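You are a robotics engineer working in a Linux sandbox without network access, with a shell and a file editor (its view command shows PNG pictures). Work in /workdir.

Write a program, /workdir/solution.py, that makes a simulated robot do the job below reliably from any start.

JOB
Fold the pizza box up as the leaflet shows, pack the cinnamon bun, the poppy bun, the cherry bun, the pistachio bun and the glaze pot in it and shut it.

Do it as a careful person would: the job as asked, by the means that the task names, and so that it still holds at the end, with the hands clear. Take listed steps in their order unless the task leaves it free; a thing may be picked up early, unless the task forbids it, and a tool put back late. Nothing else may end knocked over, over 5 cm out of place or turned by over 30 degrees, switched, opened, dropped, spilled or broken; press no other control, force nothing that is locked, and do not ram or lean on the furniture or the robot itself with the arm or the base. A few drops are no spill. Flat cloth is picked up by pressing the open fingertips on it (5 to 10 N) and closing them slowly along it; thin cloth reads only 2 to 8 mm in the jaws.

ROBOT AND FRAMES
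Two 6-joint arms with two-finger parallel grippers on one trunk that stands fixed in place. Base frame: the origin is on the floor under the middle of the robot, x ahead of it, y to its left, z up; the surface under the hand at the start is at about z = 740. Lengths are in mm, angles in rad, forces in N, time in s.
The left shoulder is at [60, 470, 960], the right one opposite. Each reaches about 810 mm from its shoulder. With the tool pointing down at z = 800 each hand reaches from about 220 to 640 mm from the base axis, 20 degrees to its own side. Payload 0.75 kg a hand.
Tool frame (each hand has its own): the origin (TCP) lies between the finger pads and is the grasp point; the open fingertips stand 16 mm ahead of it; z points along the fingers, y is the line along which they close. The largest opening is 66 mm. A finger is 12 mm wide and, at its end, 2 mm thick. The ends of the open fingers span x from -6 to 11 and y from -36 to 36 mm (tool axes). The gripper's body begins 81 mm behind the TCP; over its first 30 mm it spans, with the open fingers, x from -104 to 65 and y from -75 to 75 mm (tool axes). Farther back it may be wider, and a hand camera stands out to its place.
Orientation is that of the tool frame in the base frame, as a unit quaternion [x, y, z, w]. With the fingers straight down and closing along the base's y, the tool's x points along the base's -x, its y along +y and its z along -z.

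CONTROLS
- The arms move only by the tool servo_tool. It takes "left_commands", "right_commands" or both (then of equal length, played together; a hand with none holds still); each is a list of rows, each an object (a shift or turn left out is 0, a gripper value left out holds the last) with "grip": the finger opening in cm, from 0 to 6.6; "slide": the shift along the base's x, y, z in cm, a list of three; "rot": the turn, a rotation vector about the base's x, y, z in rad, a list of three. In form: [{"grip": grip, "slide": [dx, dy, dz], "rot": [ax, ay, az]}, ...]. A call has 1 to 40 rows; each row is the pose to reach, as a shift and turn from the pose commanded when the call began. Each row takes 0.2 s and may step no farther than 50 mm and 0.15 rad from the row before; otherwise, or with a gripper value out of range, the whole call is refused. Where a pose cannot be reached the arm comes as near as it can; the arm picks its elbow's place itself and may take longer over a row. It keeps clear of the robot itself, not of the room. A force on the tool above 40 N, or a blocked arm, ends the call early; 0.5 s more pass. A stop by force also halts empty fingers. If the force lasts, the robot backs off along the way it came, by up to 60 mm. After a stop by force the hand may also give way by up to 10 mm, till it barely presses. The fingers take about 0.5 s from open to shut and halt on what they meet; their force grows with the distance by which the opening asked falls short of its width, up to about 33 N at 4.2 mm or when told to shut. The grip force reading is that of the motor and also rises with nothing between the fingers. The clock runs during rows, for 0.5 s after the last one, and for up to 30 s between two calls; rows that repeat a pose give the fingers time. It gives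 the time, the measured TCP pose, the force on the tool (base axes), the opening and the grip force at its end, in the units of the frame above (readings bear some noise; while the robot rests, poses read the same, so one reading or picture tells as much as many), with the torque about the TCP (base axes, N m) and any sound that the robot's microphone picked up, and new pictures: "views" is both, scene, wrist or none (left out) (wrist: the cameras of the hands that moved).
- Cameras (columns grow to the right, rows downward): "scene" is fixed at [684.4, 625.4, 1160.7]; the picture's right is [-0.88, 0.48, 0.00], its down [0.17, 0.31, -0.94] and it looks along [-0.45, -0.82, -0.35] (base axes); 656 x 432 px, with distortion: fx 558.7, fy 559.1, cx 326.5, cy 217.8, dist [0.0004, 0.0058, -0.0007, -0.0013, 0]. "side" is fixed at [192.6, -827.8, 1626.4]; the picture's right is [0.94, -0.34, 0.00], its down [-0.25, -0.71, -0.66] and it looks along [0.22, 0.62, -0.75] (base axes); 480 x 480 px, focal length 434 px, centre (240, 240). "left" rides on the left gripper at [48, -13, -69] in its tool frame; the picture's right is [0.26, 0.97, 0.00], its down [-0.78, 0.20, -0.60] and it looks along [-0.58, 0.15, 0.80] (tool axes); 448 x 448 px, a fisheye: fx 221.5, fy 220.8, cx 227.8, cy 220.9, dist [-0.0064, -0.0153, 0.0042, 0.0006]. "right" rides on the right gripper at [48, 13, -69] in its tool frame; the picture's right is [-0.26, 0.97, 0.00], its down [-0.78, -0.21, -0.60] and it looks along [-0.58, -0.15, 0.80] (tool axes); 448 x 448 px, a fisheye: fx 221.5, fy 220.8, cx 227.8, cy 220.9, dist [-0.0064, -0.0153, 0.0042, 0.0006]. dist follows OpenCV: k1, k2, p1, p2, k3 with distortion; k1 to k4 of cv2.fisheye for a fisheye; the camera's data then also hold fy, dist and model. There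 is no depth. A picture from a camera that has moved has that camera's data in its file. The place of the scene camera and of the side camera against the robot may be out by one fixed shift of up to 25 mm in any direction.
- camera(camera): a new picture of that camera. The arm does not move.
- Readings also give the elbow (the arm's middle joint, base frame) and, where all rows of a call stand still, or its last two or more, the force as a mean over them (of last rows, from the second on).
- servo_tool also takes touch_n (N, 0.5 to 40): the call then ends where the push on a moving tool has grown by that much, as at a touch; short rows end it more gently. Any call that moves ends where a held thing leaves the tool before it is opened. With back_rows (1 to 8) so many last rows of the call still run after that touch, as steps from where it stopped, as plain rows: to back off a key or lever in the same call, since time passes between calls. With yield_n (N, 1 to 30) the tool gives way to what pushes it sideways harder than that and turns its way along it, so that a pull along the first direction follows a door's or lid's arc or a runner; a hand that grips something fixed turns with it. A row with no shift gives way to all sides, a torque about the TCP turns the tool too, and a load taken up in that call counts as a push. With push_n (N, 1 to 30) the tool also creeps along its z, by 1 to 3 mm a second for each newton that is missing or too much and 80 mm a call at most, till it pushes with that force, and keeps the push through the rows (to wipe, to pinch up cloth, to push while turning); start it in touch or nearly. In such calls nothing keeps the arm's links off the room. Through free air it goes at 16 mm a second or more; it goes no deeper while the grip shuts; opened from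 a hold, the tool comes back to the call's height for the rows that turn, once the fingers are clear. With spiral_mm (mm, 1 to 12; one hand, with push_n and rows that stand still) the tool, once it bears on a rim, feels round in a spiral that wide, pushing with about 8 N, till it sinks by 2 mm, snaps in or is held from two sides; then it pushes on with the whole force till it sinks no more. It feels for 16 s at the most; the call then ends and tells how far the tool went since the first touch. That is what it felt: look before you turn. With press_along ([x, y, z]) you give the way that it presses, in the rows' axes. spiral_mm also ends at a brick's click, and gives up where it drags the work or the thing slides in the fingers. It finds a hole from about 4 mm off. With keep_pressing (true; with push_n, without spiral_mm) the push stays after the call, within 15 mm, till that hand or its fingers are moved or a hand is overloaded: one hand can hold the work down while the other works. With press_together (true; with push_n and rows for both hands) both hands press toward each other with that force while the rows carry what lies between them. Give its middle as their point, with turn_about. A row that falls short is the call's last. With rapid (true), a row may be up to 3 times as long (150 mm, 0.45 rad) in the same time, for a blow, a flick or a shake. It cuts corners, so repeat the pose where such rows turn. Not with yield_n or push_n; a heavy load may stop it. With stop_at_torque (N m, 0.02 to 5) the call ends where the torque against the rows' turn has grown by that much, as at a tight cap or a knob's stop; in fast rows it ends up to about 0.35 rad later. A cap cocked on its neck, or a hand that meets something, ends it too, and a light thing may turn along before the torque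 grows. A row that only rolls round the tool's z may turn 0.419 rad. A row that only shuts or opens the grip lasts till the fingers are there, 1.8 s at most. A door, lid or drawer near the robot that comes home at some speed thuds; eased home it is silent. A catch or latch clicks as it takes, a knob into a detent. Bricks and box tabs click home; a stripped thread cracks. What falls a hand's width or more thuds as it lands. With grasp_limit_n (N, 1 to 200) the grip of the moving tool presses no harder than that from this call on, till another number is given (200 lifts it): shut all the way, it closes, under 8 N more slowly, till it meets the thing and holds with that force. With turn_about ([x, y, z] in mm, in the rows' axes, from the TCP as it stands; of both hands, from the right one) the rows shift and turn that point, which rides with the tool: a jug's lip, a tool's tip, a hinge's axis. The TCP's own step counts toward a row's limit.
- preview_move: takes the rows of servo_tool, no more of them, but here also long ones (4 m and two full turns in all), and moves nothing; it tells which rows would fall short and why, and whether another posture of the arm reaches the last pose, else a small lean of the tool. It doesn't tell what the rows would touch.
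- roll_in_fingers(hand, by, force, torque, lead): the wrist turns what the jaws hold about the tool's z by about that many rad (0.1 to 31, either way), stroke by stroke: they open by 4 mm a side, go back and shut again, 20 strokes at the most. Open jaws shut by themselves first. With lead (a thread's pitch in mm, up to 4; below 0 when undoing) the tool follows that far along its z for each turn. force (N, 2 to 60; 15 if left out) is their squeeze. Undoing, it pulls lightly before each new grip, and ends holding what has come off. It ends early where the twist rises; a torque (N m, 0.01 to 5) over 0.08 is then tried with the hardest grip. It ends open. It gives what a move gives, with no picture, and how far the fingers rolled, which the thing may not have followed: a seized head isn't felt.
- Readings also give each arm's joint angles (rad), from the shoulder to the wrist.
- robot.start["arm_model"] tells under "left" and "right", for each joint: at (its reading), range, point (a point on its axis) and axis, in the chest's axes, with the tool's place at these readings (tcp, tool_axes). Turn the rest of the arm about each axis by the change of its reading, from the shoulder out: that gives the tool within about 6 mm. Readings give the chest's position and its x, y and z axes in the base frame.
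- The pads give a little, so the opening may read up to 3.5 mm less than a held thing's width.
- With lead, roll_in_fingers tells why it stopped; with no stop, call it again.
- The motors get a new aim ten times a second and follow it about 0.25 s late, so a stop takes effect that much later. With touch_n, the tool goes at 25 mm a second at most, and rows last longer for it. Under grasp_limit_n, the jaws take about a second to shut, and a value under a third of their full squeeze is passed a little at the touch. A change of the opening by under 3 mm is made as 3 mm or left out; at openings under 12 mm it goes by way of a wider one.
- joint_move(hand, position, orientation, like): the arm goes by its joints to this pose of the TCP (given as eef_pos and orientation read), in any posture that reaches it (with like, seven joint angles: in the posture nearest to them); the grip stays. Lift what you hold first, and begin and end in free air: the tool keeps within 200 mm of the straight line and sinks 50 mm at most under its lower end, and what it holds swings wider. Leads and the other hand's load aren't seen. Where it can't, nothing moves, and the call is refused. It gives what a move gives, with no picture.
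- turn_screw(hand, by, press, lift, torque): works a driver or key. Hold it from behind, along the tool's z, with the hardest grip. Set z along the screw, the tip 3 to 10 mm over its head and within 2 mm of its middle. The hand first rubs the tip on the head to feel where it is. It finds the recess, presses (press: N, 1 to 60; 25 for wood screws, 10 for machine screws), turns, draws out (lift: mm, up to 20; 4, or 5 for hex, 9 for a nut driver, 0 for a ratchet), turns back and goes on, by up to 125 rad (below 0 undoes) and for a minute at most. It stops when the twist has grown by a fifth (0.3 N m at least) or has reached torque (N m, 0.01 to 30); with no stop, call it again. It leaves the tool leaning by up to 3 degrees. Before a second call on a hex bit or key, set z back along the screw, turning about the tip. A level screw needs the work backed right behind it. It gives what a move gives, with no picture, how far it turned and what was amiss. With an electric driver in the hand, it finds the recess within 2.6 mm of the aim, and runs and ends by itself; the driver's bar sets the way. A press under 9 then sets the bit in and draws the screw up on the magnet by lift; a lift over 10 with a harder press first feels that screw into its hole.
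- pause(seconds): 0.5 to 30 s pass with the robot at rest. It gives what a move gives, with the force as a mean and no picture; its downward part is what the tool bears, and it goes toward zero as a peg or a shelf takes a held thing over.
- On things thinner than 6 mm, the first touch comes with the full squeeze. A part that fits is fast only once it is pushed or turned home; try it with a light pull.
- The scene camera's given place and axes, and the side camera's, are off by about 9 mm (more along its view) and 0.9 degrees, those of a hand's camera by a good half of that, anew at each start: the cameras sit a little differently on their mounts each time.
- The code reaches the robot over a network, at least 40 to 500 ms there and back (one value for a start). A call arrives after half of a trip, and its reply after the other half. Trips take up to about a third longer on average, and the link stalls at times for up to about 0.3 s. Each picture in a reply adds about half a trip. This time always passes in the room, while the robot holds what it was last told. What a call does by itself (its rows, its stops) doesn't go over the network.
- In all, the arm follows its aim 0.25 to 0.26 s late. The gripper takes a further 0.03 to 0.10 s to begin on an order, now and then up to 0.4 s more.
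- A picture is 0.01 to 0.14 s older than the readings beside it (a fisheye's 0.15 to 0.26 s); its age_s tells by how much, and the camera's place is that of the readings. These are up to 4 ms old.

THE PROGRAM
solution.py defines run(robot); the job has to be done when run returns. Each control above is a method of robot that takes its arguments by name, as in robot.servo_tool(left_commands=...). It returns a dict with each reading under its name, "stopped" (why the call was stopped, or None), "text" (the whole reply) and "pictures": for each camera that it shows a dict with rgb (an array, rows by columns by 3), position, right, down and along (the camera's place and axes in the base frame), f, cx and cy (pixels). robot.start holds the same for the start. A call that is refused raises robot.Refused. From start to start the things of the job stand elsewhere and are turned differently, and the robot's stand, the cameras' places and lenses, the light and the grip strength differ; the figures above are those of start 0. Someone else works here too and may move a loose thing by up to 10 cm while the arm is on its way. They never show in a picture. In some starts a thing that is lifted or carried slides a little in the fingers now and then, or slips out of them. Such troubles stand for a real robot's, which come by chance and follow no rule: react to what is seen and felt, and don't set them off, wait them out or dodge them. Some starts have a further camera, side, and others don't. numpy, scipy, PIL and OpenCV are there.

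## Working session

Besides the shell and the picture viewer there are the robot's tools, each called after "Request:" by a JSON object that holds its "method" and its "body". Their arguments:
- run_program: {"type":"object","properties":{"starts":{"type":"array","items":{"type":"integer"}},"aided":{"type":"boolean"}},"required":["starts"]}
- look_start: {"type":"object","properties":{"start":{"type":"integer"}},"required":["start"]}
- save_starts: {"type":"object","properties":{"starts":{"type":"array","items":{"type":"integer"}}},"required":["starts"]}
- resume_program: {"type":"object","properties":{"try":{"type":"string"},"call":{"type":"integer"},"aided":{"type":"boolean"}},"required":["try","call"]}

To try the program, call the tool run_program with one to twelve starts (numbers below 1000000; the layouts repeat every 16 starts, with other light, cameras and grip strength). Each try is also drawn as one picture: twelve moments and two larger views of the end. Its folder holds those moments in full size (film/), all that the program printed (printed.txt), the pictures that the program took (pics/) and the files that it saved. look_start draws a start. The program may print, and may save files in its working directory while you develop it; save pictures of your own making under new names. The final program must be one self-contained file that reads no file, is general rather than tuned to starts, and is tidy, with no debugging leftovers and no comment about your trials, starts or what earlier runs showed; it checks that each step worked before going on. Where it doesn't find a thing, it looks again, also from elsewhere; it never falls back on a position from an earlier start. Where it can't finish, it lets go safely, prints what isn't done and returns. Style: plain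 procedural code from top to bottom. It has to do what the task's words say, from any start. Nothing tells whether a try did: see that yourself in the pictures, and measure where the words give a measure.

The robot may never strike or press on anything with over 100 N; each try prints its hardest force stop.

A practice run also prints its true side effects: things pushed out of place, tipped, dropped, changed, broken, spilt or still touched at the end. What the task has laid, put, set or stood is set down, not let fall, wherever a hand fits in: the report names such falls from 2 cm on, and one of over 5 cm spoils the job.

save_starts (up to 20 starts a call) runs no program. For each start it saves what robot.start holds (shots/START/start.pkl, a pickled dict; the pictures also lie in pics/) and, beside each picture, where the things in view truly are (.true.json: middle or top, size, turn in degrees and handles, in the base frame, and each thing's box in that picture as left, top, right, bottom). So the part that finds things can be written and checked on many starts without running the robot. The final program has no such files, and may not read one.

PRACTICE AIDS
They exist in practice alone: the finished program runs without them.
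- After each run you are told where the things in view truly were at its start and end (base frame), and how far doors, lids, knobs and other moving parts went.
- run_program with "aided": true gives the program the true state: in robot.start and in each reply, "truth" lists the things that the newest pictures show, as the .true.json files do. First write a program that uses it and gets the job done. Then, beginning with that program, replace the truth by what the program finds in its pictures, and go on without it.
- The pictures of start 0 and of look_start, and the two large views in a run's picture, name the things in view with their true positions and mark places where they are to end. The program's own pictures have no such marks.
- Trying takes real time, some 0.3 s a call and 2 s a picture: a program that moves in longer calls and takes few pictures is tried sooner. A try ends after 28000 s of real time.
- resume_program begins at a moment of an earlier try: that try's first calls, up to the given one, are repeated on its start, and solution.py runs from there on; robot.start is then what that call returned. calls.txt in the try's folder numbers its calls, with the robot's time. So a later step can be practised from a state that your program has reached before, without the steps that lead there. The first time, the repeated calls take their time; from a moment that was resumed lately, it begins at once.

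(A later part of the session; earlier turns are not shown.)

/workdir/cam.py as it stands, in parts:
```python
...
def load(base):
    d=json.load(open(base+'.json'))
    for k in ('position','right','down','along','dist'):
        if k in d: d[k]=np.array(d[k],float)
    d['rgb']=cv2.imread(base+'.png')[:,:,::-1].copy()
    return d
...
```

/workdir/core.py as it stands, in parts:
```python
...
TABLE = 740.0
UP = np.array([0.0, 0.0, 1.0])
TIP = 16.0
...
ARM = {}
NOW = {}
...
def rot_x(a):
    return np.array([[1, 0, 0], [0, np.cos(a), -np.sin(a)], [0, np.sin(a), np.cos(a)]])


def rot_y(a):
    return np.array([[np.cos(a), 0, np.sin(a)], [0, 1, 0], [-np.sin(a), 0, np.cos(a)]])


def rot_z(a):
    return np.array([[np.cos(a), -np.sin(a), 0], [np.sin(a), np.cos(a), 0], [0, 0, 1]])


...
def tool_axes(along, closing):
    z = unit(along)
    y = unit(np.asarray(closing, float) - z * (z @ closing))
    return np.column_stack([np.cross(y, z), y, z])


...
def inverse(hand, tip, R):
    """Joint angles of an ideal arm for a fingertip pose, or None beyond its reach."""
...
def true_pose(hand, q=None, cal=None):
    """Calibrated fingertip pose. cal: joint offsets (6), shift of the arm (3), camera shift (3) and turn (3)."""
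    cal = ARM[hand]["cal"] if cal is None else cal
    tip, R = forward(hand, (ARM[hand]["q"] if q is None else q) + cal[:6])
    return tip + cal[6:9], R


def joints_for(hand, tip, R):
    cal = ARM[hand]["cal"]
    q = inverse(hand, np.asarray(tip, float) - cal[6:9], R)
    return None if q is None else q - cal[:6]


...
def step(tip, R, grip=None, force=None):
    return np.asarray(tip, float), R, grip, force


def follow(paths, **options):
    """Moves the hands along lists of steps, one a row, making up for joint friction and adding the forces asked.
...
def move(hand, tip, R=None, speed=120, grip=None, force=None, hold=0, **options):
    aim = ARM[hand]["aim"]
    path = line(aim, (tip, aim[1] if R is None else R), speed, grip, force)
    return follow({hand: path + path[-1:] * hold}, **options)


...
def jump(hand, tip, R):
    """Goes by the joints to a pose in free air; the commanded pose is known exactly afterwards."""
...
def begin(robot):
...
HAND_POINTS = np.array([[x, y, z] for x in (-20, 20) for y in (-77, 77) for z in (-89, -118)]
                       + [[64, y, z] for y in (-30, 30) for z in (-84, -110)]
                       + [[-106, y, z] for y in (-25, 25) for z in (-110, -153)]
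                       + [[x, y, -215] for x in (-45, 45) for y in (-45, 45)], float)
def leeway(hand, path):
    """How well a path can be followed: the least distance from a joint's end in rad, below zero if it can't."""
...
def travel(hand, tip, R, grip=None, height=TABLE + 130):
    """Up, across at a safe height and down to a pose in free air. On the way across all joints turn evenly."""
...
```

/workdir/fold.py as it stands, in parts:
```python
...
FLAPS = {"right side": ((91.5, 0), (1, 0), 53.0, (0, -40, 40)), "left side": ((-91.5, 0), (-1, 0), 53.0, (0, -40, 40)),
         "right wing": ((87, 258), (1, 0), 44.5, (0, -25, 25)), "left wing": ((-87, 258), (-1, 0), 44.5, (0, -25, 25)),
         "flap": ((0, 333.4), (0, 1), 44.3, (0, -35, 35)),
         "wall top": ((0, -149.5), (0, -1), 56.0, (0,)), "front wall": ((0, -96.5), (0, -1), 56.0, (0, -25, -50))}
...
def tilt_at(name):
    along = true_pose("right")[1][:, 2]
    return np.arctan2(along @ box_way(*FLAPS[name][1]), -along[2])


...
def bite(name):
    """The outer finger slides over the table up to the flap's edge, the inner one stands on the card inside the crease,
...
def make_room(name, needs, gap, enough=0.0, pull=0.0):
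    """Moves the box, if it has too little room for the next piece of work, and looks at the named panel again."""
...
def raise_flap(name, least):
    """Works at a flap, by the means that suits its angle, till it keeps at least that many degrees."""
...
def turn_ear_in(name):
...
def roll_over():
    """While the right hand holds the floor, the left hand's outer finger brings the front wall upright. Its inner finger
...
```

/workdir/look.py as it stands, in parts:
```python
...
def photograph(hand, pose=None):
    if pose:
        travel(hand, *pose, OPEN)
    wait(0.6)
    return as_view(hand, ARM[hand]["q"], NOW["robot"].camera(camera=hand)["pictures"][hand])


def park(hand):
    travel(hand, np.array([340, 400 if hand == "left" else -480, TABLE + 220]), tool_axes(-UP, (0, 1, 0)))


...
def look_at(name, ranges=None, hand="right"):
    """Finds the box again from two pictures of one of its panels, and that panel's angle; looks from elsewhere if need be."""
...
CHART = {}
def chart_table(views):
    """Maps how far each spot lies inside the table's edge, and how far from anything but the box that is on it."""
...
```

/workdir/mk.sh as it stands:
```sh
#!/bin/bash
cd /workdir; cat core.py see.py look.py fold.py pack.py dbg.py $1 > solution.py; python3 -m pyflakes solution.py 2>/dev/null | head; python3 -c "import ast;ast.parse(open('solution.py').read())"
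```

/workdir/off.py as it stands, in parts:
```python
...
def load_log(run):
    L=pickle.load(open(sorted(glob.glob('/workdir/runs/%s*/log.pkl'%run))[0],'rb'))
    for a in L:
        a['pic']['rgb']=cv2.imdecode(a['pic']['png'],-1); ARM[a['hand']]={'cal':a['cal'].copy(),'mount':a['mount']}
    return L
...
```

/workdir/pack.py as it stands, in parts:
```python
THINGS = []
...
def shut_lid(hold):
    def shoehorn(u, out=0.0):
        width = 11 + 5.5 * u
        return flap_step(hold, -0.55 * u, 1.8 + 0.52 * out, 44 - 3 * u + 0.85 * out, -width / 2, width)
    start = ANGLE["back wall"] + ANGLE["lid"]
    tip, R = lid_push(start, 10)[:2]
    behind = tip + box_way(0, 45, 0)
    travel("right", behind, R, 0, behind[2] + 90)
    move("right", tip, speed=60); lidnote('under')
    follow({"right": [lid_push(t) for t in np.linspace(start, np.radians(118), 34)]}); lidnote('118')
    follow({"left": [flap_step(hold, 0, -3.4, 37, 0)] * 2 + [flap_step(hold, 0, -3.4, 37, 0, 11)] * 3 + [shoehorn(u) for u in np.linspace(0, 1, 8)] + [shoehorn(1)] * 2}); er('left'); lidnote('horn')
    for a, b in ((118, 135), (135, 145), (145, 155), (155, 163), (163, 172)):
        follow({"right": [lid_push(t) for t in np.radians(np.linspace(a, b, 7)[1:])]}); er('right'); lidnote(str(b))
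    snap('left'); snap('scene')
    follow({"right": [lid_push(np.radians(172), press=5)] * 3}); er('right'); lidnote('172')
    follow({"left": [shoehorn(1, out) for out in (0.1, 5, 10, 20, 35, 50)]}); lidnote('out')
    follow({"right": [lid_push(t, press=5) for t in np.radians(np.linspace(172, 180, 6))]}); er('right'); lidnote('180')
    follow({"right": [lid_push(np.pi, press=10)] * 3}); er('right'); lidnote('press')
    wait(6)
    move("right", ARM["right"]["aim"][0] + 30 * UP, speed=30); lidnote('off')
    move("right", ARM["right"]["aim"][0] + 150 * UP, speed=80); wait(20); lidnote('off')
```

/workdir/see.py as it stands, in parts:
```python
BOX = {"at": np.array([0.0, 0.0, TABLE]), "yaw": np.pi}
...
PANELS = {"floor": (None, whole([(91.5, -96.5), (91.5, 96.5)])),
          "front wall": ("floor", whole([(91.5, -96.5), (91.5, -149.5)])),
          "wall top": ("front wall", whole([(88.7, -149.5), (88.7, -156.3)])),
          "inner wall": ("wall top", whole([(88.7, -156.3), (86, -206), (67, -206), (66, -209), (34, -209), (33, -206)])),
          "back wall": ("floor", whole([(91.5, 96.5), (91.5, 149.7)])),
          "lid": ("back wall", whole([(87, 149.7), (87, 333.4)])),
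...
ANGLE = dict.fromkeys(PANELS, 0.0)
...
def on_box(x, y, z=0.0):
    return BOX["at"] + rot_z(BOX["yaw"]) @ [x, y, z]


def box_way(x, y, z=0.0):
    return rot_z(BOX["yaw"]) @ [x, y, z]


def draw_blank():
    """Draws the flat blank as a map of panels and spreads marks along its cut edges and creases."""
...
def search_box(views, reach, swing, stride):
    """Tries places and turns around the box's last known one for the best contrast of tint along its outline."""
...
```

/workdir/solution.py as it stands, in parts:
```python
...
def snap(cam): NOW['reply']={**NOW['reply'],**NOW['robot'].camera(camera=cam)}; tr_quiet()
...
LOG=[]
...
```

```bash
cd /workdir && cp dbg.py keep/dbg_old.py && cat > dbg.py <<'EOF'

import pickle, traceback, base64, zlib, time
np.set_printoptions(precision=1,suppress=True,linewidth=200)
TR={};LOG=[];DB={'calls':0,'gauge':(0j,1+0j),'fresh':[],'heard':[],'tag':None,'fix':True,'cp':{}}
def alias(n):
    n=n[10:]
    return 'flap' if 'flap' in n else n.replace('lid wing','wing')
def short(n): return ''.join(w[0] for w in n.split())
class Spy:
    def __init__(s,r): s.r=r; s.start=r.start; s.Refused=r.Refused; s.got(r.start)
    def got(s,o):
        if 'truth' in o:
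            DB['fresh']=[t['name'] for t in o['truth']]
            for t in o['truth']: TR[t['name']]={**t,'call':DB['calls']}
        DB['heard']+=[l[7:] for l in o.get('text','').split('\n') if l.startswith('heard')]
    def __getattr__(s,name):
        def call(**k):
            DB['calls']+=1; o=getattr(s.r,name)(**k); s.got(o)
            if name!='camera': DB['moved']=DB['calls']
            if name=='camera' and k['camera'] in ARM:
                hand=k['camera']; p=o['pictures'][hand]
                LOG.append(dict(hand=hand,q=ARM[hand]['q'].copy(),cal=ARM[hand]['cal'].copy(),mount=ARM[hand]['mount'],tag=DB['tag'],truth=dict(TR),fresh=DB['fresh'],call=DB['calls'],gauge=DB['gauge'],
                    box=(BOX['at'].copy(),BOX['yaw']),angle=dict(ANGLE),t=NOW['reply']['time_s'],pic={**{k:v for k,v in p.items() if k!='rgb'},'png':cv2.imencode('.png',p['rgb'])[1]}))
            return o
        return call
def dump(): pickle.dump(LOG,open('log.pkl','wb')); pickle.dump(DB['cp'],open('cp.pkl','wb'))
def true_angles(): return {alias(k):t['now'] for k,t in TR.items() if 'now' in t}
def mine(p): return DB['gauge'][0]+DB['gauge'][1]*complex(*p[:2])
def true_box(since):
    A=true_angles(); loc={'pizza box':0,'pizza box right side':91.5,'pizza box left side':-91.5,'pizza box front wall':-96.5j,'pizza box back wall':96.5j}
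    if abs(A.get('back wall',0))<3 and abs(A.get('lid',0))<3: loc.update({'pizza box lid':149.7j,'pizza box lid flap':333.2j,'pizza box right lid wing':87+241.5j,'pizza box left lid wing':-87+241.5j})
    P=[(v,mine(TR[k].get('pivot',TR[k]['centre']))) for k,v in loc.items() if k in TR and TR[k]['call']>=since]
    if len(P)<2: return None
    a,b=np.array(P).T; r=((b-b.mean())*np.conj(a-a.mean())).sum(); r/=abs(r); c=b.mean()-r*a.mean()
    return np.array([c.real,c.imag,TABLE]),np.angle(r)%(2*np.pi)
def tangle(name):
    A=true_angles()
    return A.get(name,0)+(0.88*A.get('inner wall',0) if name=='wall top' and ANGLE['inner wall']<.1 else 0)
def note(tag,what=None):
    A=true_angles(); a=''
    if isinstance(what,tuple) and what[0]=='look': DB['tag']=what[1]; DB['since']=DB['calls']+1; return
    if what=='heard': a=str(DB['heard']); DB['heard']=[]
    elif not TR or what is None: pass
    elif what=='roll': a='%.0f/%.0f/%.0f'%tuple(A.get(k,0) for k in ('front wall','wall top','inner wall'))
    elif what=='lid': a=':'+'/'.join('%.0f'%A.get(k,-99) for k in ('back wall','lid','flap','right wing','left wing'))
    elif isinstance(what,tuple):
        s='right' if what[0]>0 else 'left'; a='%.0f/%.0f'%(A.get('%s %s ear'%(s,'front' if what[1]<0 else 'back'),0),A.get(s+' side',0))
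    else: a='=%.0f'%tangle(what)
    print(tag+a,end=' ')
_track=track
def track(views,ranges,*a,**k):
    ok=_track(views,ranges,*a,**k); LOG[-1].update(ranges=ranges,nviews=len(views),since=DB.get('since',0))
    print('\n|'+' '.join('%s %.0f'%(short(n),np.degrees(ANGLE[n]))+('(%.0f)'%tangle(n) if TR else '') for n in ranges),'f%.0f'%(100*NOW['fit']),end=' ')
    tb=true_box(DB.get('since',0)) if TR else None
    if tb:
        c=on_box(*np.mean(PANELS[DB['tag']][1],0)) if DB['tag'] in PANELS else BOX['at']
        e=c-tb[0]-rot_z(tb[1]-BOX['yaw'])@(c-BOX['at']); print('e%.1f,%.1f,%.1f'%(e[0],e[1],np.degrees(BOX['yaw']-tb[1])),end=' ')
        if DB['fix'] and np.linalg.norm(e)>6: BOX['at'],BOX['yaw']=tb; print('FIXBOX',end=' '); ok=True
    if TR and DB['fix']:
        for n in PANELS:
            key=[k for k in TR if alias(k)==n and TR[k]['call']>=DB.get('since',0)]
            if key and n!='inner wall' and abs(np.degrees(ANGLE[n])-tangle(n))>(6 if n in ranges else 12): print('FIX %s %.0f>%.0f'%(short(n),np.degrees(ANGLE[n]),tangle(n)),end=' '); ANGLE[n]=np.radians(tangle(n))
    return ok
_calibrate=calibrate
def calibrate(hand,*a):
    DB['tag']='cal'; since=DB['calls']; vs=_calibrate(hand,*a); c=ARM[hand]['cal']
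    print('\ncal',np.degrees(c[:6]),c[6:12],np.degrees(c[12:]),np.abs([v['nudge'] for v in vs]).max(0)*[1,1,1,57,57,57],end=' ')
    if TR and hand=='right':
        DB['gauge']=(0j,1+0j); at,yaw=true_box(since); r=np.exp(1j*(BOX['yaw']-yaw)); DB['gauge']=(complex(*BOX['at'][:2])-r*complex(*at[:2]),r)
        print('gauge',BOX['at'][:2]-at[:2],'%.1f'%np.degrees(BOX['yaw']-yaw),end=' ')
    return vs
def checkpoint(tag):
    follow({'right':[step(*ARM['right']['aim'])]})
    DB['cp'][tag]=DB['calls'],zlib.compress(pickle.dumps((ARM,BOX,ANGLE,{k:np.float16(v) for k,v in CHART.items()},DB['gauge'],THINGS)))
    print('\nCP %s call %d t=%.0f box %d,%d y%.0f'%(tag,DB['calls'],NOW['reply']['time_s'],*BOX['at'][:2],np.degrees(BOX['yaw'])),end=' ')
def restore(robot,blob):
    begin(robot); draw_blank(); a,b,c,d,DB['gauge'],THINGS[:]=pickle.loads(zlib.decompress(base64.b64decode(blob)))
    ARM.update(a); BOX.update(b); ANGLE.update(c); CHART.update({k:np.float32(v) for k,v in d.items()})
def er(h,tag=''):
    p,R=true_pose(h); f=lambda v:','.join('%.0f'%x for x in v); print(tag,h[0],'e',f(p-ARM[h]['aim'][0]),'F',f(NOW['reply'][h+'_force']),'w',ARM[h]['width'],end=' |')
def guarded(robot,f):
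    try: f(Spy(robot))
    except Stuck as e: print('\nSTUCK',e)
    except Exception: print(traceback.format_exc()[-700:])
    dump()
EOF
cat > tmp/r.py <<'EOF'
def stage1(robot):
    begin(robot); draw_blank()
    for h in ARM: jump(h,*true_pose(h))
    park('left'); DB['tag']='survey'
    down=tool_axes(-UP,(0,1,0))
    sv=[photograph('right',(np.array([400,y,TABLE+290]),down@rot_y(-0.1)@rot_x(r))) for y,r in ((-450,0.1),(-130,-0.35),(-200,0))]
    BOX['at']=np.array([420.,-150,TABLE]); print('%.0f'%search_box(sv[2:],220,np.pi,14),end=' ')
    vs=calibrate('right',(-100,250),13)
    chart_table(sv+vs); checkpoint('sides')
    raise_flap('right side',80); raise_flap('left side',80); checkpoint('ears')
    for n in ('right front ear','left front ear','left back ear','right back ear'): turn_ear_in(n)
    checkpoint('V'); raise_flap('wall top',70); raise_flap('front wall',27); checkpoint('roll')
    stage2()
def stage2():
    make_room('front wall',[('left',50,-96.5),('clear',50,-165),('clear',0,-165),('right',0,5)],0,20)
    park('right'); calibrate('left',(-120,0),12); park('left')
    look_at('front wall',{'front wall':(10,60)}); checkpoint('roll2')
    roll_over(); park('left')
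    ANGLE.update({n:np.pi/2 for n in PANELS if 'front' in n or 'side' in n or n in ('wall top','inner wall')})
    look_at('front wall',{}); checkpoint('wings')
    for n in ('flap','right wing','left wing'): raise_flap(n,77)
    make_room('front wall',[('clear',90,-118),('clear',0,-118),('clear',-90,-118),('right',0,200)],5,1000,0.3); checkpoint('pack')
def run(robot): guarded(robot,stage1)
EOF
python3 - <<'EOF'
import re
s=open('/workdir/pack.py').read()
s=re.sub(r"; er\('?\w+'?\)","",s); s=re.sub(r"\n( +)(.*); lidnote\((.*)\)",r"\n\1\2\n\1note(\3, 'lid')",s); s=s.replace("    snap('left'); snap('scene')\n","")
open('/workdir/pack.py','w').write(s)
EOF
./mk.sh tmp/r.py
```

```text
(no output)
```

Request:
{"method": "run_program", "body": {"starts": [13], "aided": true}}

```text
start 13: the program ran to its end; ended at 1469 s after 790 calls; force stops 1, the hardest at 40 N; side effects: none; picture: runs/060_start13/film.png
truly, at the start (base frame, mm): pizza box middle [379.0, -114.0, 741.0], turned 146.0 degrees; cinnamon bun middle [333.0, 192.0, 762.0]; pizza box inside top [378.0, -115.0, 743.0], turned 146.0 degrees; poppy bun middle [327.0, 281.0, 762.0]; cherry bun middle [423.0, 197.0, 762.0]; pistachio bun middle [416.0, 287.0, 762.0]; glaze pot middle [512.0, 203.0, 764.0], turned -86.0 degrees; dark serving board middle [420.0, 242.0, 745.0], turned -86.0 degrees; pizza box right side middle [281.0, -48.0, 741.0], turned to 0.0 degrees (shut 90.0, open 0.0); pizza box right front ear middle [350.0, 54.0, 741.0], turned to -0.0 degrees (shut 90.0, open 0.0); pizza box front wall middle [448.0, -12.0, 741.0], turned to -0.0 degrees (shut 90.0, open 0.0); pizza box right back ear middle [212.0, -149.0, 741.0], turned to 0.0 degrees (shut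 90.0, open 0.0); pizza box wall top middle [465.0, 13.0, 741.0], turned to -0.0 degrees (shut 90.0, open 0.0); dark trug handle middle [675.0, 490.0, 748.0], turned -90.0 degrees; pizza box inner wall middle [481.0, 37.0, 741.0], turned to -0.0 degrees (shut 90.0, open 0.0); pizza box back wall middle [310.0, -216.0, 741.0], turned to -0.0 degrees (shut 90.0, open 0.0)
truly, at the end (base frame, mm): pizza box middle [327.0, -162.0, 741.0], turned -178.0 degrees; cinnamon bun middle [333.0, 192.0, 762.0]; pizza box inside top [327.0, -164.0, 743.0], turned -178.0 degrees; poppy bun middle [327.0, 281.0, 762.0]; cherry bun middle [423.0, 197.0, 762.0]; pistachio bun middle [416.0, 287.0, 762.0]; glaze pot middle [512.0, 203.0, 764.0], turned -86.0 degrees; pizza box lid flap middle [340.0, -517.0, 742.0], turned to 0.0 degrees (shut 90.0, open 0.0); pizza box lid middle [336.0, -403.0, 741.0], turned to -0.0 degrees (shut 90.0, open 0.0); pizza box left lid wing middle [444.0, -403.0, 742.0], turned to 0.2 degrees (shut 90.0, open 0.0); pizza box right lid wing middle [228.0, -411.0, 742.0], turned to 0.1 degrees (shut 90.0, open 0.0); pizza box back wall middle [332.0, -286.0, 741.0], turned to 0.0 degrees (shut 90.0, open 0.0); pizza box left back ear middle [396.0, -257.0, 771.0], turned to 82.7 degrees (shut 90.0, open 0.0); pizza box right back ear middle [265.0, -261.0, 771.0], turned to 84.3 degrees (shut 90.0, open 0.0); dark serving board middle [420.0, 242.0, 745.0], turned -86.0 degrees; pizza box left side middle [422.0, -159.0, 768.0], turned to 83.3 degrees (shut 90.0, open 0.0)
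truly, parts that move: pizza box right side turns from 90 (shut) to 0 (open) degrees: 0 at the start, 0 to 141.3 on the way, 83.6 at the end; pizza box right front ear turns from 90 (shut) to 0 (open) degrees: -0 at the start, -11 to 143.3 on the way, 84.1 at the end; pizza box front wall turns from 90 (shut) to 0 (open) degrees: -0 at the start, -0.5 to 90.6 on the way, 51.7 at the end; pizza box right back ear turns from 90 (shut) to 0 (open) degrees: 0 at the start, -11.2 to 146.7 on the way, 84.3 at the end; pizza box wall top turns from 90 (shut) to 0 (open) degrees: -0 at the start, -0 to 57.2 on the way, 30.1 at the end; pizza box inner wall turns from 90 (shut) to 0 (open) degrees: -0 at the start, -1.2 to 124.4 on the way, 73.9 at the end; pizza box back wall turns from 90 (shut) to 0 (open) degrees: -0 at the start, -0 to 0.1 on the way, 0 at the end; pizza box left side turns from 90 (shut) to 0 (open) degrees: -0 at the start, -0 to 141 on the way, 83.3 at the end
rs 0(0) f49 e-0.1,-0.4,-0.1 g-0.0 g1.3 c-1 t-15=10 
|rs 10(10) f48 e-0.2,-0.7,0.0 c-0 t-5=58 
|rs 32(31) f47 e-0.1,-0.3,0.0 r2.2=88 o=141 
|rs 84(83) f47 e0.2,-0.1,-0.0 
|ls 0(0) f45 e-0.6,0.0,-0.1 [room 55>40 to 384,-150 y180] 
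| f54 e0.3,-0.5,0.1 g0.1 g0.8 c-1 t-15=8 
|ls 8(8) f55 e0.4,-0.8,-0.1 c-1 t-6=54 
|ls 30(28) f54 e0.1,-0.0,0.2 r2.2=88 o=141 
|ls 81(83) f47 e-2.5,-0.2,-0.0 
CP ears call 185 t=374 box 355,-154 y182 
|rfe -1(-1) f47 e1.1,-0.1,-0.0 e143/84 
|rfe 85(84) f50 e-1.2,0.1,0.1 
|lfe -3(-1) f50 e-0.1,0.3,-0.0 e141/85 
|lfe 84(83) f46 e-0.2,0.6,0.3 
|lbe -2(-1) f47 e-0.1,0.6,0.0 e144/84 
|lbe 84(85) f54 e-0.9,0.6,0.1 
|rbe 3(-1) f50 e-1.3,-0.1,0.1 e147/83 
|rbe 86(86) f53 e-1.5,0.3,0.2 
CP V call 288 t=540 box 359,-155 y183 
|wt 1(-0) f50 e-1.5,0.1,0.2 g-0.2 g1.1 c-1 t-15=2 
|wt 2(2) f51 e-1.2,0.1,0.2 g-0.5 g0.9 c-1 t-9=35 
|wt 8(8) f51 e-2.0,-0.3,0.2 c-1 t-10=55 
|wt 19(20) f52 e-1.3,-0.0,0.4 c-1 t-13=70 
|wt 34(33) f52 e-0.7,-0.0,-0.0 r1.9=81 o=130 
|wt 46(75) f51 e-1.2,-0.5,0.1 FIX wt 46>75 
|fw 8(0) f52 e-1.7,-0.5,0.1 FIX fw 8>0 g0.4 c-1 t-5=34 
|fw 13(15) f51 e-1.9,0.8,0.2 c-1 t-6=59 
|fw 23(32) f48 e-1.6,0.6,0.1 FIX fw 23>32 
CP roll call 424 t=833 box 374,-266 y186 [room -80>42 to 330,-156 y180] 
| f51 e-0.8,1.4,0.1 28 53 19 24 20 18 50 25 9 27 49 24 21 26 46 52 35 47 23 16 25 57 56 59 
cal [-0.4 -0.2  0.2  3.6 -0.3 -1. ] [10.8  3.6 -0.9 -4.3 -0.3  5.5] [ 0.  -0.5 -0. ] [0.3 0.3 0.4 0.2 0.2 0.1] 
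|fw 28(31) f51 e-1.9,0.7,0.4 
CP roll2 call 517 t=1004 box 327,-159 y181 53/11/73 90/11/73 89/11/74 88/15/98 91/19/109 90/24/114 90/28/116 SHORT ['stopped in row 2 (left hand): the force on the tool passed its limit at 40 N (the readings are from after the stop); the commanded'] w9.290/57/121 [] 
| f24 e-2.6,6.3,-0.6 FIXBOX FIX fw 90>52 FIX wt 90>30 
CP wings call 551 t=1073 box 331,-165 y182 
|f 2(0) f53 e-0.8,1.3,-0.1 g0.4 c-12 t-14=0 
|f 3(0) f53 e-0.3,0.9,0.0 g0.5 c-12 t-14=0 
|f 2(0) f55 e-0.5,0.7,-0.0 g0.2 c-12 t-15=0 
|f 2(0) f53 e-0.6,1.1,0.1 g0.5 c-12 t-13=0 
|f 2(0) f54 e-0.9,1.2,-0.0 g0.8 c-12 t-13=0 
|f 2(0) f55 e-0.5,0.6,0.0 g0.9 c-12 t-15=0 
|f 2(0) f55 e-0.4,0.9,0.1 g0.4 c-12 t-15=0 
|f 2(0) f55 e-0.8,0.9,0.0 g0.5 c-12 t-12=0 
|f 3(0) f54 e-0.9,0.7,-0.0 g0.6 c-12 t-14=0 
|f 3(0) f55 e-0.5,0.7,0.0 g0.4 c-12 t-14=0 
|f 3(0) f55 e-0.6,1.0,0.1 g-0.1 g0.2 c-12 t-14=0 
|f 2(0) f55 e-0.5,0.9,-0.0 g0.6 c-12 t-14=0 
|f 2(0) f55 e-0.6,0.8,-0.0 g0.4 c-12 t-14=0 
|f 3(0) f55 e-0.6,0.7,-0.1 g0.5 c-12 t-14=0 
STUCK the flap does not stay up
```

```bash
cd /workdir
cat > res.py <<'EOF'
# res.py run tag : prints call number, writes tmp/blob.py
import sys,glob,pickle,base64
cp=pickle.load(open(sorted(glob.glob('runs/%s*/cp.pkl'%sys.argv[1]))[0],'rb'))
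print({k:v[0] for k,v in cp.items()})
open('tmp/blob.py','w').write('BLOB=%r\n'%base64.b64encode(cp[sys.argv[2]][1]).decode())
EOF
touch tmp/blob.py; sed -i 's/dbg.py \$1/dbg.py tmp\/blob.py $1/' mk.sh
python3 - <<'EOF'
exec(open('/workdir/off.py').read())
L=load_log('060')
for a in L:
    if a['tag'] in('wall top','front wall') and 'ranges' in a: print(a['call'],a['tag'],[(a['truth']['pizza box '+k]['now']) for k in ('front wall','wall top','inner wall')])
EOF
sed -n '/^def run/,$p' runs/047_start3/solution.py | cut -c1-220; head -20 runs/047_start3/printed.txt | cut -c1-220; diff <(sed -n '/^def bite/,/^def pinch_over/p' runs/047_start3/solution.py) <(sed -n '/^def bite/,/^def pinch_over/p' fold.py); grep '"wall top": ((' runs/047_start3/solution.py
```

```text
294 wall top [0.1, -0.0, -0.0]
312 wall top [-0.1, 3.0, -1.2]
331 wall top [-0.1, 6.8, 1.5]
348 wall top [-0.5, 7.2, 14.8]
365 wall top [-0.2, 7.1, 29.7]
382 wall top [-0.0, 11.3, 72.7]
388 front wall [-0.0, 11.3, 72.7]
406 front wall [15.4, 11.4, 72.8]
423 front wall [31.5, 11.4, 73.0]
435 front wall [31.4, 11.4, 73.0]
516 front wall [31.4, 11.4, 73.0]
550 front wall [51.7, 30.1, 73.9]
def run(robot):
    begin(robot); usecal(3); resync(); snap('scene'); snap('right'); locate_box(); where()
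    raise_flap('wall top',np.radians(70)); ang(*FW); where()
    snap('scene')
box 414,-272 y177 t=442
| wt -0 g0.8 c-1 g0.5 t-15=6 fw=-0 wt=6 iw=-1; | wt 6 g0.2 c-1 g0.4 t-12=10 fw=-0 wt=10 iw=1; | wt 11 | wt 11 c-2 t-4=49 fw=-0 wt=49 iw=14; | wt 26 c-3 ~t-16=95 fw=-0 wt=95 iw=12; | wt 58 r2.0=83 fw=-0 wt=83 iw=9; o=126 
9c9
<     width = min(OPEN, reach + {"inner wall": 4.5, "front wall": 30}.get(name, 13))
---
>     width = min(OPEN, reach + (30 if name == "front wall" else 13))
17,18c17,19
<     come_down(sliding(8, 3), width, 15 + size * np.sin(angle) + 45 * (name == "front wall"))
<     follow({"right": [sliding(u, 3) for u in (8, 8, 5, 2, -1, -4, -5)] + [sliding(-5, 18)] * 2})
---
>     away = 8 + (name == "front wall") * max(0, 56 * np.cos(angle + ANGLE["wall top"]) - 3)
>     come_down(sliding(away, 3), width, 15 + size * np.sin(angle) + 50 * (name == "front wall"))
>     follow({"right": [sliding(u, 3) for u in np.r_[away, np.arange(away, -4.5, -3), -5]] + [sliding(-5, 18)] * 2})
29c30
<     if follow({"right": [standing(level, width, width, 20)] * 2 + [standing(level, width - 1, width - 12, 21)] * 4}, grasp_limit_n=P["limit"]):
---
>     if follow({"right": [standing(level, width, width, 20)] * 2 + [standing(level, width - 1, width - 12, 21)] * 4}, grasp_limit_n=11):
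31d31
<         if flat: note("g%.1f" % (outer_height(name) - ground))
39c39
<         note("t%.0f" % (arm["width"] - widths[-1]), name); ang(*FW[:3])
---
>         note("t%.0f" % (arm["width"] - widths[-1]), name)
46c46
< def pinch_over(name, flatten):
---
> def pinch_over(name):
         "wall top": ((0, -149.5), (0, -1), 56.0, (0,)), "front wall": ((0, -96.5), (0, -1), 59.0, (0,))}
```

```bash
cd /workdir && cp tmp/r.py tmp/full.py && python3 res.py 060 wings && cat >> dbg.py <<'EOF'
def diag(name,tag=''):
    p,R=true_pose('right'); (x,y),(dx,dy)=FLAPS[name][:2]; out=box_way(dx,dy); c=on_box(x,y); w=ARM['right']['width']
    f=sorted([p+R@[3.5-5*np.tanh(12*R[2,0]),s*w/2,0] for s in (1,-1)],key=lambda v:v@out); F=np.array(NOW['reply']['right_force'])
    print('\n%s tl%.0f in %.1f,%.1f out %.1f,%.1f w%.1f g%.0f F%.0f,%.0f a%.1f'%(tag,1000*tilt_at(name),(f[0]-c)@out,f[0][2]-TABLE,(f[1]-c)@out,f[1][2]-TABLE,w,NOW['reply']['right_gripper_force'],F@out,F[2],tangle(name)),end=' ')
EOF
cat > tmp/r.py <<'EOF'
_follow=follow
def follow(p,**k):
    r=_follow(p,**k)
    if DB.get('dg'): diag(DB['dg']); NOW['robot'].camera(camera='right')
    return r
def go(robot):
    restore(robot,BLOB); look_at('flap'); print(ARM['right']['cal'][:6]*57,ARM['right']['cal'][6:12]); DB['dg']='flap'; bite('flap')
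def run(robot): guarded(robot,go)
EOF
./mk.sh tmp/r.py
```

```text
{'sides': 56, 'ears': 185, 'V': 288, 'roll': 424, 'roll2': 517, 'wings': 551}
```

Request:
{"method": "resume_program", "body": {"try": "060_start13", "call": 551, "aided": true}}

```text
start 13: the program ran to its end; ended at 1073 s after 0 calls; force stops 1, the hardest at 40 N; side effects: none; picture: runs/061_start13/film.png
truly, at the start (base frame, mm): pizza box middle [379.0, -114.0, 741.0], turned 146.0 degrees; cinnamon bun middle [333.0, 192.0, 762.0]; pizza box inside top [378.0, -115.0, 743.0], turned 146.0 degrees; poppy bun middle [327.0, 281.0, 762.0]; cherry bun middle [423.0, 197.0, 762.0]; pistachio bun middle [416.0, 287.0, 762.0]; glaze pot middle [512.0, 203.0, 764.0], turned -86.0 degrees; dark serving board middle [420.0, 242.0, 745.0], turned -86.0 degrees; pizza box right side middle [281.0, -48.0, 741.0], turned to 0.0 degrees (shut 90.0, open 0.0); pizza box right front ear middle [350.0, 54.0, 741.0], turned to -0.0 degrees (shut 90.0, open 0.0); pizza box front wall middle [448.0, -12.0, 741.0], turned to -0.0 degrees (shut 90.0, open 0.0); pizza box right back ear middle [212.0, -149.0, 741.0], turned to 0.0 degrees (shut 90.0, open 0.0); pizza box wall top middle [465.0, 13.0, 741.0], turned to -0.0 degrees (shut 90.0, open 0.0); dark trug handle middle [675.0, 490.0, 748.0], turned -90.0 degrees; pizza box inner wall middle [481.0, 37.0, 741.0], turned to -0.0 degrees (shut 90.0, open 0.0); pizza box back wall middle [310.0, -216.0, 741.0], turned to -0.0 degrees (shut 90.0, open 0.0)
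truly, at the end (base frame, mm): pizza box middle [327.0, -162.0, 741.0], turned -178.0 degrees; cinnamon bun middle [333.0, 192.0, 762.0]; pizza box inside top [327.0, -164.0, 743.0], turned -178.0 degrees; poppy bun middle [327.0, 281.0, 762.0]; cherry bun middle [423.0, 197.0, 762.0]; pistachio bun middle [416.0, 287.0, 762.0]; glaze pot middle [512.0, 203.0, 764.0], turned -86.0 degrees; pizza box inner wall middle [323.0, -56.0, 801.0], turned to 73.9 degrees (shut 90.0, open 0.0); pizza box wall top middle [322.0, -32.0, 787.0], turned to 30.1 degrees (shut 90.0, open 0.0); pizza box right front ear middle [258.0, -69.0, 771.0], turned to 84.1 degrees (shut 90.0, open 0.0); pizza box front wall middle [323.0, -49.0, 762.0], turned to 51.7 degrees (shut 90.0, open 0.0); pizza box left front ear middle [389.0, -63.0, 771.0], turned to 82.7 degrees (shut 90.0, open 0.0); pizza box right side middle [233.0, -166.0, 768.0], turned to 83.6 degrees (shut 90.0, open 0.0); pizza box left side middle [422.0, -159.0, 768.0], turned to 83.3 degrees (shut 90.0, open 0.0); pizza box right back ear middle [265.0, -261.0, 771.0], turned to 84.3 degrees (shut 90.0, open 0.0); dark serving board middle [420.0, 242.0, 745.0], turned -86.0 degrees
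truly, parts that move: pizza box right side turns from 90 (shut) to 0 (open) degrees: 0 at the start, 0 to 141.3 on the way, 83.6 at the end; pizza box right front ear turns from 90 (shut) to 0 (open) degrees: -0 at the start, -11 to 143.3 on the way, 84.1 at the end; pizza box front wall turns from 90 (shut) to 0 (open) degrees: -0 at the start, -0.5 to 90.6 on the way, 51.7 at the end; pizza box right back ear turns from 90 (shut) to 0 (open) degrees: 0 at the start, -11.2 to 146.7 on the way, 84.3 at the end; pizza box wall top turns from 90 (shut) to 0 (open) degrees: -0 at the start, -0 to 57.2 on the way, 30.1 at the end; pizza box inner wall turns from 90 (shut) to 0 (open) degrees: -0 at the start, -1.2 to 124.4 on the way, 73.9 at the end; pizza box back wall turns from 90 (shut) to 0 (open) degrees: -0 at the start, -0 to 0.1 on the way, 0 at the end; pizza box left side turns from 90 (shut) to 0 (open) degrees: -0 at the start, -0 to 141 on the way, 83.3 at the end
cent call last):
  File "solution.py", line 1229, in guarded
    try: f(Spy(robot))
         ~^^^^^^^^^^^^
  File "solution.py", line 1244, in go
    restore(robot,BLOB); look_at('flap'); print(ARM['right']['cal'][:6]*57,ARM['right']['cal'][6:12]); DB['dg']='flap'; bite('flap')
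    ~~~~~~~^^^^^^^^^^^^
  File "solution.py", line 1224, in restore
    begin(robot); draw_blank(); a,b,c,d,DB['gauge'],THINGS[:]=pickle.loads(zlib.decompress(base64.b64decode(blob)))
    ~~~~~^^^^^^^
  File "solution.py", line 245, in begin
    picture, R = robot.start["pictures"][hand], Rotation.from_quat(robot.start[hand + "_orientation"]).as_matrix()
                 ~~~~~~~~~~~~~~~~~~~~~~~^^^^^^
KeyError: 'left'
```

```bash
cd /workdir && sed -i "s/    begin(robot); draw_blank(); a,b,c,d/    NOW['robot']=robot; NOW['reply']=robot.start; draw_blank(); a,b,c,d/" dbg.py && ./mk.sh tmp/r.py
```

```text
(no output)
```

Request:
{"method": "resume_program", "body": {"try": "060_start13", "call": 551, "aided": true}}

```text
start 13: the program ran to its end; ended at 1104 s after 28 calls; force stops 0; side effects: none; picture: runs/062_start13/film.png
truly, at the start (base frame, mm): pizza box middle [379.0, -114.0, 741.0], turned 146.0 degrees; cinnamon bun middle [333.0, 192.0, 762.0]; pizza box inside top [378.0, -115.0, 743.0], turned 146.0 degrees; poppy bun middle [327.0, 281.0, 762.0]; cherry bun middle [423.0, 197.0, 762.0]; pistachio bun middle [416.0, 287.0, 762.0]; glaze pot middle [512.0, 203.0, 764.0], turned -86.0 degrees; dark serving board middle [420.0, 242.0, 745.0], turned -86.0 degrees; pizza box right side middle [281.0, -48.0, 741.0], turned to 0.0 degrees (shut 90.0, open 0.0); pizza box right front ear middle [350.0, 54.0, 741.0], turned to -0.0 degrees (shut 90.0, open 0.0); pizza box front wall middle [448.0, -12.0, 741.0], turned to -0.0 degrees (shut 90.0, open 0.0); pizza box right back ear middle [212.0, -149.0, 741.0], turned to 0.0 degrees (shut 90.0, open 0.0); pizza box wall top middle [465.0, 13.0, 741.0], turned to -0.0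 degrees (shut 90.0, open 0.0); dark trug handle middle [675.0, 490.0, 748.0], turned -90.0 degrees; pizza box inner wall middle [481.0, 37.0, 741.0], turned to -0.0 degrees (shut 90.0, open 0.0); pizza box back wall middle [310.0, -216.0, 741.0], turned to -0.0 degrees (shut 90.0, open 0.0)
truly, at the end (base frame, mm): pizza box middle [327.0, -162.0, 741.0], turned -178.0 degrees; cinnamon bun middle [333.0, 192.0, 762.0]; poppy bun middle [327.0, 281.0, 762.0]; cherry bun middle [423.0, 197.0, 762.0]; pistachio bun middle [416.0, 287.0, 762.0]; glaze pot middle [512.0, 203.0, 764.0], turned -86.0 degrees; pizza box lid flap middle [340.0, -517.0, 742.0], turned to 0.0 degrees (shut 90.0, open 0.0); pizza box lid middle [336.0, -403.0, 741.0], turned to -0.0 degrees (shut 90.0, open 0.0); pizza box left lid wing middle [444.0, -403.0, 742.0], turned to 0.2 degrees (shut 90.0, open 0.0); pizza box right lid wing middle [228.0, -411.0, 742.0], turned to 0.1 degrees (shut 90.0, open 0.0); pizza box back wall middle [332.0, -286.0, 741.0], turned to 0.0 degrees (shut 90.0, open 0.0); pizza box left back ear middle [396.0, -257.0, 771.0], turned to 82.7 degrees (shut 90.0, open 0.0); pizza box right back ear middle [265.0, -261.0, 771.0], turned to 84.3 degrees (shut 90.0, open 0.0); dark serving board middle [420.0, 242.0, 745.0], turned -86.0 degrees; pizza box left side middle [422.0, -159.0, 768.0], turned to 83.3 degrees (shut 90.0, open 0.0); pizza box right side middle [233.0, -166.0, 768.0], turned to 83.6 degrees (shut 90.0, open 0.0)
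truly, parts that move: pizza box right side turns from 90 (shut) to 0 (open) degrees: 0 at the start, 0 to 83.6 on the way, 83.6 at the end; pizza box right front ear turns from 90 (shut) to 0 (open) degrees: -0 at the start, -0 to 84.1 on the way, 84.1 at the end; pizza box front wall turns from 90 (shut) to 0 (open) degrees: -0 at the start, -0 to 51.7 on the way, 51.7 at the end; pizza box right back ear turns from 90 (shut) to 0 (open) degrees: 0 at the start, 0 to 84.3 on the way, 84.3 at the end; pizza box wall top turns from 90 (shut) to 0 (open) degrees: -0 at the start, -0 to 30.1 on the way, 30.1 at the end; pizza box inner wall turns from 90 (shut) to 0 (open) degrees: -0 at the start, -0 to 73.9 on the way, 73.9 at the end; pizza box back wall turns from 90 (shut) to 0 (open) degrees: -0 at the start, -0 to -0 on the way, 0 at the end; pizza box left front ear turns from 90 (shut) to 0 (open) degrees: 82.7 at the start, 82.7 to 82.7 on the way, 82.7 at the end

|f 2(0) f50 e-0.7,0.9,-0.1 [ 0.1  0.3 -0.2 -1.9 -0.4 -3. ] [-0.1  0.5 -0.  -0.6  3.1  2. ]

 tl-111 in -10.9,36.4 out 45.7,30.1 w57.0 g0 F0,5 a0.0 
 tl-104 in -10.7,27.1 out 46.0,21.2 w57.0 g0 F1,4 a0.0 
 tl-106 in -9.7,24.3 out 46.9,18.3 w57.0 g0 F1,4 a0.0 
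 tl-103 in -8.1,21.5 out 48.6,15.7 w57.0 g0 F1,3 a0.0 
 tl-118 in -11.6,12.0 out 45.0,5.3 w57.0 g0 F-1,5 a0.0 
 tl-112 in -26.5,11.8 out 30.2,5.5 w57.0 g0 F1,1 a0.0 
 tl-67 in -25.9,9.8 out 30.9,6.0 w57.0 g0 F2,2 a0.0 g0.5 
 tl-73 in -21.8,9.6 out 23.0,6.3 w45.0 g0 F1,3 a0.0 c-12 
 tl543 in -21.9,17.2 out 3.8,32.7 w30.0 g0 F3,3 a0.0 t-14=0 
 tl-18 in -25.1,15.9 out 40.9,14.7 w66.0 g0 F-2,4 a0.0 
 tl-23 in -26.3,87.2 out 39.6,85.7 w66.0 g0 F1,-7 a0.0
```

```bash
cd /workdir && cat > tmp/r.py <<'EOF'
def go(robot):
    begin(robot); draw_blank(); D=[]; rng=np.random.default_rng(int(robot.start['right_eef_pos'][0]))
    for h in ARM: jump(h,*true_pose(h))
    park('left')
    for h,N in (('right',70),('left',30)):
        k=0; s=1 if h=='left' else -1
        while k<N:
            p=np.array([rng.uniform(210,580),s*rng.uniform(0,620),rng.uniform(810,870)]); a=rng.uniform(0,6.3)
            R=tool_axes([*rng.uniform(-.7,.7,2)*(k%2),-1],(np.cos(a),np.sin(a),0))
            if leeway(h,[(p,R),(p+60*UP,R)])<.05 or (p+HAND_POINTS@R.T)[:,2].min()<820 or (p+HAND_POINTS@R.T)[:,0].max()>600 or abs(joints_for(h,p,R)[5]-ARM[h]['q'][5])>1.5: continue
            k+=1; travel(h,p,R,height=0)
            for j in range(2):
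                cp,cR=ARM[h]['sent']; D.append((h,inverse(h,cp+TIP*cR[:,2],cR),ARM[h]['q'].copy(),ARM[h]['side'].copy(),joints_for(h,*ARM[h]['aim']),j))
                if j==0: move(h,p+rng.uniform(-1,1,3)*[15,15,20],speed=50,hold=1)
        park(h)
    pickle.dump(D,open('fr.pkl','wb'))
def run(robot): guarded(robot,go)
EOF
: > tmp/blob.py; ./mk.sh tmp/r.py
```

```text
(no output)
```

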